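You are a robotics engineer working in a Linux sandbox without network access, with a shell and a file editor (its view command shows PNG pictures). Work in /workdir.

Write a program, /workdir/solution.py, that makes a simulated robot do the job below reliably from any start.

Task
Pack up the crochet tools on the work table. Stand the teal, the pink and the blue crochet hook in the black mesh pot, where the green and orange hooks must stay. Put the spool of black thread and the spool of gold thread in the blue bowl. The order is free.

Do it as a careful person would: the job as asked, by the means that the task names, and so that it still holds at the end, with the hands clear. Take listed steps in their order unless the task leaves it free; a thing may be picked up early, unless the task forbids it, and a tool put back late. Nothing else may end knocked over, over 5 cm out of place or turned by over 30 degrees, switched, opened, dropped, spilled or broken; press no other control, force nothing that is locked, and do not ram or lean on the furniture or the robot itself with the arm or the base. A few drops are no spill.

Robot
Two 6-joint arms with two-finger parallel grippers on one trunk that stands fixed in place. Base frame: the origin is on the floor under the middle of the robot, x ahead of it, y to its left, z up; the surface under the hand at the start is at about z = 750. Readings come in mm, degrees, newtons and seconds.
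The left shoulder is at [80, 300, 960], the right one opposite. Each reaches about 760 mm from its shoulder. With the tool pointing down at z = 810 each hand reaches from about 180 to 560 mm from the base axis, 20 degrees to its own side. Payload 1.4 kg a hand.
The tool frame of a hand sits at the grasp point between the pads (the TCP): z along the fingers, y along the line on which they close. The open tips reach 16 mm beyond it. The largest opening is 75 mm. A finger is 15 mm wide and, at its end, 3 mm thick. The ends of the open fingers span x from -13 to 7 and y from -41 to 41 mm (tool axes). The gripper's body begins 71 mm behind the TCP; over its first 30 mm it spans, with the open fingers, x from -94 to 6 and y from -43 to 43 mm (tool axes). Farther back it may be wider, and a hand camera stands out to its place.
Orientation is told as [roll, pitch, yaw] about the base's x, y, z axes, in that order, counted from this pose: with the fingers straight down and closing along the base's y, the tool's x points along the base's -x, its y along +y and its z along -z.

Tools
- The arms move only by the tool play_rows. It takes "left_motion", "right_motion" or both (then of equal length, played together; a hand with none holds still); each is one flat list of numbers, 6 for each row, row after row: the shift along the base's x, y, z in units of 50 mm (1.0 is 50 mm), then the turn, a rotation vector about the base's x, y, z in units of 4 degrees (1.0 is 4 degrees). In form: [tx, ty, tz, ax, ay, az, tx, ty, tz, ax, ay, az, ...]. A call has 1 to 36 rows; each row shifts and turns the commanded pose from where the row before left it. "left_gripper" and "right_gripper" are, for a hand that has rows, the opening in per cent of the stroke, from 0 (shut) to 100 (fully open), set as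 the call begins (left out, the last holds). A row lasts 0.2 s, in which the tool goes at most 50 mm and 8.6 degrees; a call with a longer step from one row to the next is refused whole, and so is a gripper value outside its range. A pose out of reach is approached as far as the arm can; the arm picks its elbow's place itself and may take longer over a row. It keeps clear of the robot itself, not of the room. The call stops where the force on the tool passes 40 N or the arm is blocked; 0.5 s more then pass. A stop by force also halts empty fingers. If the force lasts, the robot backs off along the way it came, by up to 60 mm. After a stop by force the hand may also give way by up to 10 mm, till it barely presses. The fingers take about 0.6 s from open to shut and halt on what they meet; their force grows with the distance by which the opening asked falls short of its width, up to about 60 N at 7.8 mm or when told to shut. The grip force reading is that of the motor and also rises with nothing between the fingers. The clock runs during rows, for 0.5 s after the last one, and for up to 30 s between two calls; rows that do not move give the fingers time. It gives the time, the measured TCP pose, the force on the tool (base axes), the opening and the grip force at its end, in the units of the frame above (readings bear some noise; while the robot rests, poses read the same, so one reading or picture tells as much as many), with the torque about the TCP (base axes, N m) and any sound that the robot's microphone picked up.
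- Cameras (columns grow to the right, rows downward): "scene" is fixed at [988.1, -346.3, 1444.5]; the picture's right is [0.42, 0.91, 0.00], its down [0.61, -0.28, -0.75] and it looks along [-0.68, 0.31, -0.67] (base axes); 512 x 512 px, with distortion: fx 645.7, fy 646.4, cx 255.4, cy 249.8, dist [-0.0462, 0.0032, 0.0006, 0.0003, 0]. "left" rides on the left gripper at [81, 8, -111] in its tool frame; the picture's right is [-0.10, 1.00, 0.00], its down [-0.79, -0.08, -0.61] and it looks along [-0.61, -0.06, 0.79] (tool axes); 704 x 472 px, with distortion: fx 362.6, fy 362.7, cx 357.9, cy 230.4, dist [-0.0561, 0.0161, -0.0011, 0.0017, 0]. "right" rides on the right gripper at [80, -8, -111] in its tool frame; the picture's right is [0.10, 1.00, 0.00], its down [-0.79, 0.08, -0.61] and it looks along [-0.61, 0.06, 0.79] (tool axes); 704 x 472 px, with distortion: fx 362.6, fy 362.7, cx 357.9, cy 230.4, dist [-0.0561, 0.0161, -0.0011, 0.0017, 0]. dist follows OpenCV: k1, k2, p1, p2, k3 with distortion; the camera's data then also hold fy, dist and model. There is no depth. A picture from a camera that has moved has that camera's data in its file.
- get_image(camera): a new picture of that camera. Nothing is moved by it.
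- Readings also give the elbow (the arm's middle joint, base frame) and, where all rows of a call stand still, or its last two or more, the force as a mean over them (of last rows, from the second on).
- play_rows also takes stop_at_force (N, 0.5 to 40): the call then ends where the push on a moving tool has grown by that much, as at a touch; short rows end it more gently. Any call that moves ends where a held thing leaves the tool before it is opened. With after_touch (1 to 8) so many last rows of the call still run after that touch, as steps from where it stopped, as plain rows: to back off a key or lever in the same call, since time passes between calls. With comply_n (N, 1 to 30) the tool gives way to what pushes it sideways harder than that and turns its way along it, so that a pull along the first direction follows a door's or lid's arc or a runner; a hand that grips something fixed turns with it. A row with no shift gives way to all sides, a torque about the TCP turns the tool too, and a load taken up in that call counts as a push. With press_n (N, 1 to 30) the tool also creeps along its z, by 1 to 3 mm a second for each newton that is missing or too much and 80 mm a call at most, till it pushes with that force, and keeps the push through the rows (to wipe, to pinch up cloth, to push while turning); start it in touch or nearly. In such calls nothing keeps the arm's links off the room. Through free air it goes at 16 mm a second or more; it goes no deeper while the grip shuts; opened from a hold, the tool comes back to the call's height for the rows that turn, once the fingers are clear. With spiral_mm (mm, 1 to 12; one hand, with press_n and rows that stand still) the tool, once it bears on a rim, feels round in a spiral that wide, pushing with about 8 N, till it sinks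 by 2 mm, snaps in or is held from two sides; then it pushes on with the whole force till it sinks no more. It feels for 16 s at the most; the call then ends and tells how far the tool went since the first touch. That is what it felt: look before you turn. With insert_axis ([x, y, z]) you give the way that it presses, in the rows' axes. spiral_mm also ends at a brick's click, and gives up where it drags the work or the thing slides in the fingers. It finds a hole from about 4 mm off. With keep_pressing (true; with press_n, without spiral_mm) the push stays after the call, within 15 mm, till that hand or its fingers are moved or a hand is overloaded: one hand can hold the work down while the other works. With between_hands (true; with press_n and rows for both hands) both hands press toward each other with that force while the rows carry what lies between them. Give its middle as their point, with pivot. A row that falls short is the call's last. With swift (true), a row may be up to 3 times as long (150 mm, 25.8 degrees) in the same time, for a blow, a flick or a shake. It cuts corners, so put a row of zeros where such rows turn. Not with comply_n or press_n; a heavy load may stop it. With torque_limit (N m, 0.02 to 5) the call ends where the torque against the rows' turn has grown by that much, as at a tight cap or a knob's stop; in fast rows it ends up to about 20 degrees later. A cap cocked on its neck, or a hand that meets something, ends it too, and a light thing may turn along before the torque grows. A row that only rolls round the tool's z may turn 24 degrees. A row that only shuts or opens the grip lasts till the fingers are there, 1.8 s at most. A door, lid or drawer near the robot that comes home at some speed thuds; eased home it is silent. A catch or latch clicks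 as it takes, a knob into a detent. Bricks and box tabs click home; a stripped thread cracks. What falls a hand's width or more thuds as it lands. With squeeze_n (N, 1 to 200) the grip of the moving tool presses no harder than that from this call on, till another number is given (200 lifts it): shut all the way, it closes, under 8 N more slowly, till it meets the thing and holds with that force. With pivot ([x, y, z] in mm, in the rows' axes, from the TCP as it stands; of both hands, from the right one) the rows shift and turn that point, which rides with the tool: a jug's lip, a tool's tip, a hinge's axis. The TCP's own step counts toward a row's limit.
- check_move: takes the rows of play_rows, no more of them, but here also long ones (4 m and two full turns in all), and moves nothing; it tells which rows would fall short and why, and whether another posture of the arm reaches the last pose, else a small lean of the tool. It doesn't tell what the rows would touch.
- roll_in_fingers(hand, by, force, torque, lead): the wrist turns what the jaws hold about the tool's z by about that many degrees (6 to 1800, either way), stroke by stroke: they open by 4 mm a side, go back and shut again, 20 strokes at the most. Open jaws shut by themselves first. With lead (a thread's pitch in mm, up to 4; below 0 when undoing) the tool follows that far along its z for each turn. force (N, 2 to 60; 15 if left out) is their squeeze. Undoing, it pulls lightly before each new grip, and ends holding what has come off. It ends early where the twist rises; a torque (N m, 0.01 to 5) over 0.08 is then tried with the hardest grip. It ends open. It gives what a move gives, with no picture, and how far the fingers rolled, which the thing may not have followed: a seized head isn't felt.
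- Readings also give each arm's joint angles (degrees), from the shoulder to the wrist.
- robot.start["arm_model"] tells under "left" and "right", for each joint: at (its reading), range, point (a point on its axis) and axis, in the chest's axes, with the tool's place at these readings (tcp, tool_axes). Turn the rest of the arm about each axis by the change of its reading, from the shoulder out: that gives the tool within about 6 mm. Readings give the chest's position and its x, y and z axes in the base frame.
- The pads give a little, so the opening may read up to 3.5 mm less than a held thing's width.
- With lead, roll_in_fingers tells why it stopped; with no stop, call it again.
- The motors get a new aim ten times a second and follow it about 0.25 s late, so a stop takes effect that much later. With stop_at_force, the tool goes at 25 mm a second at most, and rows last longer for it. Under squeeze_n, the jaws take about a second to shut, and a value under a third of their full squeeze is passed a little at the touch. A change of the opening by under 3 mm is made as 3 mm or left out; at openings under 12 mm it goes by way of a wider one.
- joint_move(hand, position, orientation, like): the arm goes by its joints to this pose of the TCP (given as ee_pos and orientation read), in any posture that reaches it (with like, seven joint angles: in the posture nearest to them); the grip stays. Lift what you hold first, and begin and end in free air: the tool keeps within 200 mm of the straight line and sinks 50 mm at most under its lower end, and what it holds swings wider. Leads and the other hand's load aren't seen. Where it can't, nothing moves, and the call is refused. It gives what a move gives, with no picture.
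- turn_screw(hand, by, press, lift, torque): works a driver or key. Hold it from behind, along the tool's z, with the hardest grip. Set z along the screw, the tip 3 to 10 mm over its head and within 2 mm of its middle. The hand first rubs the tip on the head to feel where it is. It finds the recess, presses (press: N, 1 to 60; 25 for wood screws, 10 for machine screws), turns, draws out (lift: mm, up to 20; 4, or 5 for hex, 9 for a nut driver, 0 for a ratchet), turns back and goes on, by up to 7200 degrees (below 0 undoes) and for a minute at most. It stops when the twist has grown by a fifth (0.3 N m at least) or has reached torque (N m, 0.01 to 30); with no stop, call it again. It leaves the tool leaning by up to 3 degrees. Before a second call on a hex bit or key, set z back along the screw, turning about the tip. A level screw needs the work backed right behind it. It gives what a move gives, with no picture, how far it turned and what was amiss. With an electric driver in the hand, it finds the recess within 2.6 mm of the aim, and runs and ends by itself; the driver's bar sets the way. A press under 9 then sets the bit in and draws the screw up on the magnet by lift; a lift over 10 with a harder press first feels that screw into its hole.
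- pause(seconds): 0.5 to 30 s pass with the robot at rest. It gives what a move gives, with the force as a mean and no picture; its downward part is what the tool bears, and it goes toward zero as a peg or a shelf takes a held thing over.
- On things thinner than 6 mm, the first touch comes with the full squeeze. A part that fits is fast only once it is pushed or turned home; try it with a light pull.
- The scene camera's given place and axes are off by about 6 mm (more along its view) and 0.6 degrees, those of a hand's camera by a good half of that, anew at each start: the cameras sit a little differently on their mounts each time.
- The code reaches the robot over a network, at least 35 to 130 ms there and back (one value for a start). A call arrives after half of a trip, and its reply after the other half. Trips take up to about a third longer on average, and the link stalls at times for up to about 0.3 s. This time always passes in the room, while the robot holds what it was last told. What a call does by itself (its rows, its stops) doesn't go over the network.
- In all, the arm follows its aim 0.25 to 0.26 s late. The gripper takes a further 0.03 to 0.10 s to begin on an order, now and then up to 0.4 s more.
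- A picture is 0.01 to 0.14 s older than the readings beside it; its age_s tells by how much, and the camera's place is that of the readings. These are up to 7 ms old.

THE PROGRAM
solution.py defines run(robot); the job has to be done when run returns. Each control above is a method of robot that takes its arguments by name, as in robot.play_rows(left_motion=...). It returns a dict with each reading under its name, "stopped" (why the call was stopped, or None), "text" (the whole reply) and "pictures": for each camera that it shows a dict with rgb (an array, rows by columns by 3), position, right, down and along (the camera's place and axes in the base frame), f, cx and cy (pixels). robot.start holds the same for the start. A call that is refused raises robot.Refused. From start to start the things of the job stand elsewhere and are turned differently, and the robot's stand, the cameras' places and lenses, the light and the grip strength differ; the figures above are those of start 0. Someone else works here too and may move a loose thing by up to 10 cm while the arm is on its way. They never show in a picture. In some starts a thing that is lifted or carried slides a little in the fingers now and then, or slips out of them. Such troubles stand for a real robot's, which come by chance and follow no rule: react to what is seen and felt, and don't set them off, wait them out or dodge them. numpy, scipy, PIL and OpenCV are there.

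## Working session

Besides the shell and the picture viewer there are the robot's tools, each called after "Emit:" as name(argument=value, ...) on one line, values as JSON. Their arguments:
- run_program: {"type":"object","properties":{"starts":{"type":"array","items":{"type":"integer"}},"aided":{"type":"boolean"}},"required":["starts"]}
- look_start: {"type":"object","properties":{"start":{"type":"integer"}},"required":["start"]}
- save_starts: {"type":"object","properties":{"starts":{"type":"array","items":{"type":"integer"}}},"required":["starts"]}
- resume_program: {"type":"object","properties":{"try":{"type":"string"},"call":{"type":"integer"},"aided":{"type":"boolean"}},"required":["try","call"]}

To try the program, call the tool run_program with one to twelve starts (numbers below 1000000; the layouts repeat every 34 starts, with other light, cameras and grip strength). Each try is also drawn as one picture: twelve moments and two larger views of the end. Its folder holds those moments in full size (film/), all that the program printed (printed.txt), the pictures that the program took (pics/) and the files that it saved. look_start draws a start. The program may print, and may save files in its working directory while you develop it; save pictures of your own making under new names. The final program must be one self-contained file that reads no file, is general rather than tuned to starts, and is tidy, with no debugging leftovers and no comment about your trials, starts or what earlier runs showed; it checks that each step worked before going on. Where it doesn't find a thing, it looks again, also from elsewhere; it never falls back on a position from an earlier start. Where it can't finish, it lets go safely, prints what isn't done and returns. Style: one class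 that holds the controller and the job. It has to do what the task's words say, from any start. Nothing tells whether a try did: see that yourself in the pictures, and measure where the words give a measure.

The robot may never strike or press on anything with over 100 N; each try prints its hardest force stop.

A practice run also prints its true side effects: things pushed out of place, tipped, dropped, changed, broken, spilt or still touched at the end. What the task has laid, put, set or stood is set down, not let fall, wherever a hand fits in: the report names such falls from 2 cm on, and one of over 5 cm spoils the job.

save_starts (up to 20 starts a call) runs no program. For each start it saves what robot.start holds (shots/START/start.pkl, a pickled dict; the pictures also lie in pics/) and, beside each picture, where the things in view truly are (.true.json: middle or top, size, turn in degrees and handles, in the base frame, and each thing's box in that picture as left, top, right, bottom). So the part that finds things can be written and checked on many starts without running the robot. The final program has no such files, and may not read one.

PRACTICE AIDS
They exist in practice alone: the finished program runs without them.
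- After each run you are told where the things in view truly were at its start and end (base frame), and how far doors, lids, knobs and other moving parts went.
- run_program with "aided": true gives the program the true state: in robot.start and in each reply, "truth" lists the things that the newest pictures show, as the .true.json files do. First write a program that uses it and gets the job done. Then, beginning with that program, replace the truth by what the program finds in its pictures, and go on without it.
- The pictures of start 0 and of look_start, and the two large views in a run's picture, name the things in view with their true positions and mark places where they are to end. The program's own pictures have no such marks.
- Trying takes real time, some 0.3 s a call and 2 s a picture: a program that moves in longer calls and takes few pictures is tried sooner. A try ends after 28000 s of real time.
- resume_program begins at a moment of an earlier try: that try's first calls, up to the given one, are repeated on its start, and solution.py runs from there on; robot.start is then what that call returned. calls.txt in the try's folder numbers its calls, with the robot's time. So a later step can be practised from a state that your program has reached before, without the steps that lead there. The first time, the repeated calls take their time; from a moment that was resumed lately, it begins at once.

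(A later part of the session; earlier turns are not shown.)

```bash
cd /workdir; ls dev; cat dev/rec.py dev/trace.py dev/core.py dev/surveys.py dev/sets.py dev/world.py dev/brief.sh; ls runs
```

```text
a.txt
b.txt
brief.sh
build.sh
cal.py
cam.py
col.py
core.py
e1.py
e2.py
e3.py
e4.py
e5.py
edge_left.npy
edge_right.npy
f1.py
fake.py
fitmodel.py
fr.py
kin.py
lag.py
lay.py
loc.py
m0.png
m1.png
maps.py
maps0.png
maps1.png
mont.py
mover.py
o.png
o2.png
p1.py
p2.py
pic.py
pnp.py
pnp_005_start2.pkl
poses_2.pkl
poses_3.pkl
poses_9.pkl
rec.py
see1.py
sets.py
sheet.py
surveys.py
t1.py
t10.py
t11.py
t12.py
t13.py
t2.py
t3.py
t4.py
t5.py
t6.py
t7.py
t8.py
t9.py
trace.py
v1.py
v2.py
v3.py
world.py


# ---- development wrapper (not part of the final program)
import pickle as _pickle, time as _time, traceback as _tb
np.set_printoptions(suppress=True, precision=1, linewidth=200)
class Rec:
    def __init__(s, robot):
        s._r = robot; s.start = robot.start; s.Refused = robot.Refused; s.calls = []; s.truth = robot.start.get('truth')
    def __getattr__(s, name):
        f = getattr(s._r, name)
        def g(**kw):
            r = f(**kw); s.truth = r.get('truth', s.truth)
            s.calls.append((name, kw, {k: v for k, v in r.items() if k != 'text'})); return r
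        return g
    def save(s):
        calls = []
        for n, kw, r in s.calls:
            r = dict(r); r['pictures'] = {c: {k: v for k, v in p.items() if k != 'rgb'} for c, p in r.get('pictures', {}).items()}; calls.append((n, kw, r))
        _pickle.dump((s.start, calls), open('rec.pkl', 'wb'))
_LOG = open('log.txt', 'w')
def log(*a): print(*a, file=_LOG, flush=True)
def _short(x):
    if isinstance(x, np.ndarray): return np.array2string(x.ravel()[:9], precision=1, separator=',').replace(' ', '')
    if isinstance(x, Record):
        d = x.__dict__
        if 'rgb' in d: return 'view'
        if 'axes' in d:
            z = x.axes[:, 2]
            return f"<{x.hand} p{_short(x.p)} hd{np.degrees(np.arctan2(z[1],z[0])):.0f} pit{np.degrees(np.arccos(np.clip(-z[2],-1,1))):.0f} yt{np.degrees(np.arcsin(x.axes[2,1])):.0f} c{x.cost:.1f} " + ' '.join(f'{k}={_short(d[k])}' for k in ('opening', 'style', 'up', 'gap', 'ends') if k in d) + '>'
        return '<' + ' '.join(f'{k}={_short(v)}' for k, v in d.items() if k not in ('spots',)) + '>'
    if isinstance(x, (float, np.floating)): return f'{x:.2f}'
    if isinstance(x, dict) and len(x) > 3: return '.'
    if isinstance(x, dict): return '{' + ' '.join(f'{k}:{_short(v)}' for k, v in x.items()) + '}'
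    return str(x) if isinstance(x, (str, int, bool, np.bool_, type(None))) else '.'
_depth = [0]; _M = [None]; _quiet = [0]
def _state(m, h):
    p, a = m.pose(h); g, ga = m.goal_pose(h)
    return f"at{_short(p)} err{_short(p-g)} rot{np.linalg.norm(to_rotvec(a@ga.T)):.1f} w{m.width(h):.1f} g{m.reading[h+'_grip_force']:.0f} F{_short(np.array(m.reading[h+'_wrist_force']))}"
def _wrap(owner, name, enter=False, state=False, quiet=False):
    f = owner[name] if isinstance(owner, dict) else getattr(owner, name)
    def g(*a, **k):
        m = _M[0]; args = ' '.join(s for s in map(_short, a) if s != '.' and s != 'view' and len(s) < 200)
        if name in ('glide',): args = ' '.join(map(_short, a[1:3]))
        if name == 'travel': args = a[1]
        if enter and not _quiet[0]: log(' ' * _depth[0] + f'[{len(m.robot.calls)}] {name} {args}')
        _depth[0] += enter; _quiet[0] += quiet; n = len(m.robot.calls)
        try: r = f(*a, **k)
        except Setback as e:
            if not getattr(e, 'told', 0): log(f'!!! [{len(m.robot.calls)}] {name}: {e}'); e.told = 1
            raise
        finally: _depth[0] -= enter; _quiet[0] -= quiet
        if not _quiet[0]:
            if state and len(m.robot.calls) > n: log(' ' * _depth[0] + f'[{len(m.robot.calls)}] {name} {args} -> {_state(m, a[1])}')
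            elif not state and (not enter or r is not None and not isinstance(r, list)): log(' ' * _depth[0] + f'{name} {args} -> {_short(r)}')
        return r
    if isinstance(owner, dict): owner[name] = g
    else: setattr(owner, name, g)
def _catch(name):
    f = getattr(Packer, name)
    def g(self, *a, **k):
        try: return f(self, *a, **k)
        except Setback as e: log(f'!!! [{len(self.robot.calls)}] {name}: {e}'); e.told = 1; raise
    setattr(Packer, name, g)
def _trace():
    for n in 'take_spool place_spool take_hook put_down stand_hook inspect_pot inspect_bowl grasp release recover approach take_stock'.split(): _wrap(Packer, n, enter=True)
    for n in 'survey'.split(): _wrap(Packer, n, enter=True, quiet=True)
    for n in 'park'.split(): _wrap(Packer, n, quiet=True, state=False)
    for n in 'check_grip check_vessel play'.split(): _catch(n)
    for n in 'travel glide settle set_opening'.split(): _wrap(Packer, n, state=True)
    for n in 'plan_spool_pick plan_spool_drop plan_hook_pick plan_insertion plan_lay plan_view measure_grip'.split(): _wrap(Packer, n)
    for n in 'insertion_styles plan_relay identify'.split(): _wrap(Packer, n, quiet=True)
    for n in 'find_hook find_spool aim_at_spool aim_at_hook find_bowl find_pot'.split(): _wrap(globals(), n)
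    f = Packer.photograph
    def g(self, name):
        v = f(self, name); self.shots = getattr(self, 'shots', 0) + 1
        _POSES.append((name, v.place, v.axes, v.arms, dict(self.things), self.bowl, self.pot, self.load and self.load.name))
        if not _quiet[0]: log(' ' * _depth[0] + f'[{len(self.robot.calls)}] photo #{self.shots - 1} {name}')
        return v
    Packer.photograph = g
_POSES = []
def run(robot):
    r = Rec(robot); m = Packer(r); _M[0] = m; _trace(); t = _time.time(); c = _time.process_time()
    try: m.work()
    except Exception: log(_tb.format_exc()); print('EXC', _tb.format_exc()[-300:])
    log('real', _time.time() - t, 'cpu', _time.process_time() - c)
    r.save(); _pickle.dump((_POSES, m.calibration, m.seat, m.heights, m.table), open('poses.pkl', 'wb'))
import glob,pickle,os,sys,cv2
def src(*names):
    return "\n".join(open(f'/workdir/src/{n}').read() for n in names)
exec(compile(src(*sorted(f for f in os.listdir('/workdir/src') if f.endswith('.py'))),'core_src','exec'))
np.set_printoptions(suppress=True, precision=1, linewidth=200)
def load_rec(d):
    start,calls=pickle.load(open(d+'/rec.pkl','rb'))
    files=sorted((f for f in glob.glob(d+'/pics/*.png') if not os.path.basename(f).startswith('000_')),key=lambda f:int(os.path.basename(f).split('_')[0]))
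    k=0
    for i,(n,kw,r) in enumerate(calls):
        for c,p in r.get('pictures',{}).items():
            assert files[k].endswith(c+'.png'),(files[k],c)
            p['rgb']=cv2.imread(files[k])[...,::-1].copy(); p['file']=files[k]; k+=1
    return start,calls
class Refused(Exception): pass
class Replay:
    """Hands out the recorded replies in order."""
    def __init__(s,d):
        s.start,s.calls=load_rec(d); s.i=0; s.Refused=Refused
    def __getattr__(s,name):
        def g(**kw):
            n,k,r=s.calls[s.i]; s.i+=1
            assert n==name,(n,name,s.i)
            return r
        return g
import json
def truth(s):
    from lay import things
    T=things(s%34); out={}
    hooks=[t for t in T if t['name']=='crochet hook']
    for t in hooks:
        w,h=t['size'][1:]
        n=('teal' if w==6 else 'pink' if w==7 else 'blue') if t['tilt']<20 else ('green' if w==6 else 'orange')
        out[n]=t
    sp=[t for t in T if t['name']=='thread spool']
    out['black'],out['gold']=sp if len(sp)==2 else (None,sp[0])
    for t in T:
        if t['name']=='hook pot': out['pot']=t
        if t['name']=='sorting bowl': out['bowl']=t
    return out
def rod_truth(t):
    y,e=np.radians([t['yaw'],t['tilt']]); d=np.array([np.cos(y)*np.cos(e),np.sin(y)*np.cos(e),np.sin(e)])
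    return np.array(t['centre'])+np.outer([-1,1],d)*t['size'][0]/2
def cached(s):
    d,views=pickle.load(open(f'/workdir/cache/s{s}.pkl','rb'))
    m=Packer.__new__(Packer); m.__dict__.update(d); return m,views
ALL=[0,4,7,8,12,15,16,20,25,31]

def run_views(d, idx):
    """(Packer, views) for photos of a run, with the poses that the program had for them."""
    d='/workdir/runs/'+d; start,calls=pickle.load(open(d+'/rec.pkl','rb')); P,cal,seat,H,tab=pickle.load(open(d+'/poses.pkl','rb'))[:5]
    F=sorted((f for f in glob.glob(d+'/pics/*.png') if not os.path.basename(f).startswith('000_')),key=lambda f:int(os.path.basename(f).split('_')[0]))
    pics=[(c,p) for n,kw,r in calls for c,p in r.get('pictures',{}).items()]
    class R: pass
    R.start=start; m=Packer(R); cal={h:np.append(c,np.zeros(22-len(c))) for h,c in cal.items()}; m.calibration,m.seat,m.heights,m.table=cal,seat,H,tab; views=[]
    scene=next((p[1:3] for p in P[13:] if p[0]=='scene'),None)
    for i in idx:
        c,p=pics[i]; v=make_view(c,dict(p,rgb=cv2.imread(F[i])[...,::-1].copy())); v.arms=P[i][3]; v.index=i
        if c in SIDE: v.q=v.arms[c][0]; v.place,v.axes=camera_pose(c,v.q,seat[c],cal[c])
        elif scene: v.place,v.axes=scene
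        m.prepare(v,4); views.append(v)
    j=max(idx[-1],13); m.things,m.bowl,m.pot=P[min(j,len(P)-1)][4:7]
    return m,views
def draw(v,pts,col=(255,255,0),im=None):
    im=v.rgb.copy() if im is None else im
    for u in project(v,np.reshape(pts,(-1,3))): cv2.circle(im,(int(round(u[0])),int(round(u[1]))),1,col,-1)
    return im
from core import *
def surveys(d):
    """Photo indices of each survey of a run."""
    start,calls=pickle.load(open(f'/workdir/runs/{d}/rec.pkl','rb')); shots=[i for i,(n,kw,r) in enumerate(calls) if r.get('pictures')]
    out=[]
    L=open(f'/workdir/runs/{d}/log.txt').read().splitlines()
    for k,l in enumerate(L):
        w=l.split()
        if len(w)>1 and w[1]=='survey' and 'take_stock' in L[min(k+1,len(L)-1)]:
            j=next(j for j,i in enumerate(shots) if i>=int(w[0][1:-1])); out.append(list(range(j,j+13)))
    return out
from t5 import *
def survey_set(d,k):
    """Survey k of a run with registered poses."""
    if d.startswith('s'):
        m,views=cached(int(d[1:])); m.load=None
        for v in views: develop(v)
        return m,views
    m,views=first_survey(d)
    if k==0: return m,views
    f=f'/workdir/cache/rs_{d}_{k}.pkl'; idx=surveys(d)[k]; _,V=run_views(d,idx); V[0].place,V[0].axes=views[0].place,views[0].axes
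    if not os.path.exists(f):
        ref=blend_textures([cloth_texture(v) for v in views])
        for v in V[1:]:
            v.place,v.axes=camera_pose(v.name,v.q,m.seat[v.name],m.calibration[v.name]); register(v,ref,(12,5),(4,1.5))
        pickle.dump([(v.place,v.axes) for v in V],open(f,'wb'))
    for v,p in zip(V,pickle.load(open(f,'rb'))): v.place,v.axes=p; m.prepare(v,4)
    return m,V
FIRST=[(f's{s}',0) for s in (0,4,8,12,15,20,25)]+[(f'011_start{s}',0) for s in (1,2,3,7,16,31)]
LATER=[('011_start16',1),('011_start16',3),('011_start3',1),('011_start3',3),('011_start1',1),('011_start7',1),('011_start7',3),('011_start31',1),('011_start31',3)]
def number(d): return int(d[1:]) if d.startswith('s') else int(d.split('start')[1])
if __name__=='__main__':
  for d,k in (FIRST[7:]+LATER)[int(sys.argv[1])::1] if 0 else [x for x in FIRST[7:]+LATER if (number(x[0]) in (1,2,3))==(sys.argv[1]=='0')]:
    m,views=survey_set(d,k); T=truth(number(d))
    if k==0:
        print(d,*[f"{n} {(find_vessel(views,n).centre-T[n]['centre'])[:2]} {find_vessel(views,n).score:.2f}" for n in ('bowl','pot')])
        for h in SIDE: print('   ',np.round(m.calibration[h],2).tolist())
from core import *
import time
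BALL=unit(np.array(np.meshgrid(*[[-1.0,0,1]]*3)).reshape(3,-1).T)
def base():
    f='/workdir/cache/base.pkl'
    if not os.path.exists(f):
        m,views=cached(4); T=truth(4)
        for v in views: develop(v)
        shapes=[(rod_truth(T[n])[:,None]+8*BALL).reshape(-1,3) for n in LOOSE_HOOKS]
        shapes+=[(np.array(T[n]['centre'])+np.outer([-28,28],UP)[:,None]+ring(14,12)).reshape(-1,3) for n in SPOOLS]
        b=find_bowl(views); shapes.append(np.vstack([b.centre+ring(58,24),b.centre-UP*25+ring(54,24),b.centre-UP*46+ring(36,24)]))
        p=find_pot(views); shapes.append(np.vstack([p.centre+ring(43,24),p.centre-UP*98+ring(42,24)]))
        pickle.dump(measure_ground(views,shapes),open(f,'wb'))
    return pickle.load(open(f,'rb'))
BLACK={}
def world(s):
    class R: start=pickle.load(open(f'/workdir/shots/{s}/start.pkl','rb'))
    m=Packer(R); T=truth(s); H,tab=base()
    sh=(np.array(T['pot']['centre'][:2])-[620,-220])/GROUND_STEP
    m.heights=ndimage.shift(H,sh,order=0); m.table=ndimage.shift(tab,sh,order=0,mode='nearest'); m.field=distance_field(m.heights)
    m.pot=np.append(T['pot']['centre'][:2],POT_RIM); m.bowl=np.append(T['bowl']['centre'][:2],BOWL_RIM)
    for n in HOOK_RADIUS: m.things[n]=rod_truth(T[n])
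    for n in SPOOLS:
        if T[n]: m.things[n]=np.array(T[n]['centre'])+np.outer([-28,28],UP)
    parked={h:inverse(h,np.array([330,340*SIDE[h],985.]),attitude(0,5)) for h in SIDE}
    m.joints=lambda h:parked[h]
    return m
def att(A):
    z=A[:,2]; return f"hd {np.degrees(np.arctan2(z[1],z[0])):.0f} pit {np.degrees(np.arccos(-z[2])):.0f} yt {np.degrees(np.arcsin(A[2,1])):.0f}"
def desc(pl): return 'None' if pl is None else f"c {pl.cost:.1f} room {pl.room:.0f} m {pl.margin:.0f} {att(pl.axes)}"
# key events of the runs given
for d in "$@"; do echo "== $d"; grep -E '!!!|^\[[0-9]+\] (take_spool|take_hook|put_down|survey)|Traceback|Error|^real' $d/log.txt | cut -c1-170 | sed -E 's/^\[([0-9]+)\] take_(spool|hook) /\1:/; s/^\[([0-9]+)\] put_down.*/\1:LAY/; s/^\[([0-9]+)\] survey.*/\1:SURVEY/' | tr '\n' ' '; echo; done
003_start0
004_start7
005_start2
005_start3
005_start9
006_start12
006_start4
007_start0
007_start15
007_start16
007_start20
007_start25
007_start31
007_start7
007_start8
008_start0
009_start0
010_start0
011_start1
011_start16
011_start2
011_start3
011_start31
011_start7
012_start0
```

```bash
cd /workdir; cat dev/t11.py dev/t4.py dev/t2.py dev/t5.py dev/e5.py dev/pic.py
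```

```text
from sets import *
def cands(m,views,name,table=True,earlier=()):
    out=lambda p:(from_axis(p,m.bowl)>BOWL_RADIUS-10)&(np.minimum(*[from_axis(p,foot(h)) for h in SIDE])<830)
    steep=[v for v in views if unit(v.place-m.bowl)[2]>0.6]
    o=dict(bs=find_spool(steep,name,BOWL_FLOOR,lambda p:from_axis(p,m.bowl)<30,False),bl=find_spool(steep,name,BOWL_FLOOR+2,lambda p:from_axis(p,m.bowl)<28,True))
    if table:
        o.update(stand=find_spool(views,name,TABLE,out,False))
        if earlier: o.update(lie=find_spool(views,name,TABLE,out,True,earlier))
    return o
def show(m,C): return ' '.join(f"{k} {c.score:.2f}@{(c.ends.mean(0)-(m.bowl if k[0]=='b' else 0))[:2].round().astype(int).tolist()}".replace(', ',',') for k,c in C.items() if c and c.score>0.04)
if __name__=='__main__':
  for d,k in (FIRST if sys.argv[1]=='0' else LATER):
    m,views=survey_set(d,k); m.bowl=find_vessel(views,'bowl').centre
    print(d,k,' | '.join(n+' '+show(m,cands(m,views,n,True,k and survey_set(d,0)[1])) for n in SPOOLS),flush=True)
  if sys.argv[1]=='1':
   for d in ['011_start1','011_start16','011_start3','011_start7','011_start31','011_start2']:
    L=[x for x in nonsurvey(d) if x[2]=='inspect_bowl' and x[1]!='scene']; P=pickle.load(open(f'/workdir/runs/{d}/poses.pkl','rb'))[0]
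    m0,v0=survey_set(d,0); bowl=find_vessel(v0,'bowl').centre
    for i,c,_ in L[:3]:
        if P[i+1][0]!='scene': continue
        m,views=run_views(d,[i,i+1]); m.bowl=bowl
        for v in views: v.place=v.place+bowl-fit_rim([v],'bowl',bowl,frame(bowl-v.place,[0.01,0,1])[:,1:]).centre
        print(d,'#',i,' | '.join(n+' '+show(m,cands(m,views,n,False)) for n in SPOOLS),flush=True)
from surveys import *
from t2 import nonsurvey
for d in ['008_start0','011_start1','011_start16','011_start3','011_start7','011_start31','011_start2']:
    S=surveys(d); T=truth(int(d.split('start')[1]))
    for idx in S[:3]:
        m,views=run_views(d,idx); r={n:find_vessel(views,n) for n in ('bowl','pot')}
        print(d,idx[0],*[f"{n} {(r[n].centre-T[n]['centre'])[:2]} s{r[n].score:.2f}" for n in r])
        if idx is S[0]: C={n:r[n].centre for n in r}
    L=[x for x in nonsurvey(d) if x[2] in ('place_spool','inspect_bowl','stand_hook','inspect_pot')][:16]
    if not L: continue
    m,views=run_views(d,[x[0] for x in L]); o={'pot':'','bowl':''}
    for (i,c,ctx),v in zip(L,views):
        name='bowl' if ctx in ('place_spool','inspect_bowl') else 'pot'; cen=C[name]
        aim=lambda c:fit_rim([v],name,c,frame(c-v.place,[0.01,0,1])[:,1:])
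        r=aim(cen); f=max(aim(cen+e).score for e in np.vstack([ring(35,8),ring(60,8)]))
        o[name]+=f' {i}{c[0]} {r.score:.2f}/{f:.2f} d{np.linalg.norm(r.centre-cen):.0f}|'
    for k in o: print('    ',k,o[k])
from core import *
def nonsurvey(d):
    L=open(f'/workdir/runs/{d}/log.txt').read().splitlines(); out=[]; ctx=[]
    for l in L:
        w=l.split()
        if len(w)>1 and w[1] in ('place_spool','inspect_bowl','stand_hook','inspect_pot','approach','take_spool','take_hook'): ctx=w[1]
        if len(w)>1 and w[1]=='photo': out.append((int(w[2][1:]),w[3],ctx))
    return out
if __name__=='__main__':
  for d in ['008_start0','011_start1','011_start16','011_start3','011_start7','011_start31']:
    P=pickle.load(open(f'/workdir/runs/{d}/poses.pkl','rb'))[0]
    L=[x for x in nonsurvey(d) if x[2] in ('place_spool','inspect_bowl','stand_hook','inspect_pot')][:26]
    m,views=run_views(d,[x[0] for x in L]); print(d)
    o={'pot':'','bowl':''}
    for (i,c,ctx),v in zip(L,views):
        name='bowl' if ctx in ('place_spool','inspect_bowl') else 'pot'; cen=P[i][5 if name=='bowl' else 6]
        r=aim_at_rim(v,name,cen); f=max(aim_at_rim(v,name,cen+e).score for e in np.vstack([ring(28,8),ring(60,8)]))
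        el=np.degrees(np.arcsin(unit(v.place-cen)[2]))
        o[name]+=f' {i}{c[0]} e{el:.0f} sh{r.share:.1f} s{r.score:.2f}/{f:.2f} d{np.linalg.norm(r.shift):.1f} |'
    for k in o: print('  ',k,o[k])
from surveys import *
from t2 import nonsurvey
import time
def first_survey(d):
    f=f'/workdir/cache/fs_{d}.pkl'
    if not os.path.exists(f):
        start,calls=pickle.load(open(f'/workdir/runs/{d}/rec.pkl','rb')); P=pickle.load(open(f'/workdir/runs/{d}/poses.pkl','rb'))[0]
        m,views=run_views(d,list(range(13))); m.calibration={h:ARM_MEAN.copy() for h in SIDE}
        for v,p in zip(views,P): v.place,v.axes=p[1:3]; m.prepare(v,14)
        m.cloth=None; m.calibrate(views)
        pickle.dump(([(v.place,v.axes) for v in views],m.calibration,m.seat),open(f,'wb'))
    poses,cal,seat=pickle.load(open(f,'rb')); m,views=run_views(d,list(range(13))); m.calibration,m.seat=cal,seat
    for v,p in zip(views,poses): v.place,v.axes=p; m.prepare(v,4)
    return m,views
if __name__=='__main__':
  for d in sys.argv[1:]:
    m,views=first_survey(d); ref=blend_textures([cloth_texture(v) for v in views]); print(d)
    for h in SIDE: print(' ',h,np.round(m.calibration[h],2).tolist())
    S=surveys(d); idx=list(range(1,13))+[x[0] for x in nonsurvey(d) if x[1]!='scene'][:22]
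    _,V=run_views(d,idx)
    for v in V:
        v.place,v.axes=camera_pose(v.name,v.q,m.seat[v.name],m.calibration[v.name]); p,a=v.place,v.axes; t=time.time()
        ok=register(v,ref,(10,5),(4,1.5)); hit=meet_plane(p,a[:,2]*0.9-0.3*a[:,1],TABLE*UP); moved=v.place+v.axes@a.T@(hit-p)-hit
        print('  ',v.index,v.name,'q',v.q.round(0),ok and f'dp {v.place-p} drot {to_rotvec(v.axes@a.T).round(2).tolist()} at table {moved}',f'{time.time()-t:.1f}s')
def run(robot):
    r = Rec(robot); m = Packer(r)
    views = m.survey((0,0,0)); m.calibrate(views); m.take_stock(views)
    h='right'; out=[]
    for pitch, roll in [(66,0),(76,0),(88,0),(80,30),(80,-30),(82,55),(82,-55)]:
        try:
            axes = attitude(-9, pitch, 0, roll)
            base = foot(h)*[1,1,0] + turn(2,-9)@[690.,0,0]
            cam = axes@[86,-8,-124]
            z0 = TABLE - cam[2] + 16
            m.travel(h, m.solve(h, base + UP*(z0+50), axes)); m.set_opening(h, 20)
            m.glide(h, base + UP*(z0+12), axes); m.settle(h, 1.0, 3)
            log('pitch', pitch, 'roll', roll, 'z0', z0)
            stuck = 0
            for dz in np.arange(9, -40, -3):
                if z0+dz < 768: break
                before = m.pose(h)
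                m.glide(h, base + UP*(z0+dz), axes, 6.0)
                p, a = m.pose(h); c = p + a@[86,-8,-124]; c0 = before[0] + before[1]@[86,-8,-124]
                log(f'  dz {dz} tcp {p[2]:.1f} camz {c[2]-TABLE:.1f} rot {np.linalg.norm(to_rotvec(a@axes.T)):.1f} F', np.array(m.reading[h+'_wrist_force']))
                stuck = stuck + 1 if c0[2]-c[2] < 1.2 else 0
                if stuck == 2: break
            if pitch in (88,) or roll == 55: m.photograph('scene')
            m.lead[h] = np.zeros(6); m.glide(h, base + UP*(z0+50), axes)
        except Setback as e:
            log('setback', e); m.recover()
    m.park()
# pic.py RUN idx,idx,... [cols] [scale] : contact sheet of the program's photos
from core import *
from sheet import sheet
def photos(d):
    return sorted((f for f in glob.glob(d+'/pics/*.png') if not os.path.basename(f).startswith('000_')),key=lambda f:int(os.path.basename(f).split('_')[0]))
if __name__=='__main__':
    ims=[];tags=[]
    for spec in sys.argv[1].split('+'):
        d,idx=spec.split(':'); F=photos('/workdir/runs/'+d)
        for i in map(int,idx.split(',')): ims.append(cv2.imread(F[i])[...,::-1]); tags.append(f'{d} #{i}')
    sheet(ims,tags,'/workdir/dev/o.png',int(sys.argv[2]) if len(sys.argv)>2 else 2,float(sys.argv[3]) if len(sys.argv)>3 else 1)
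```

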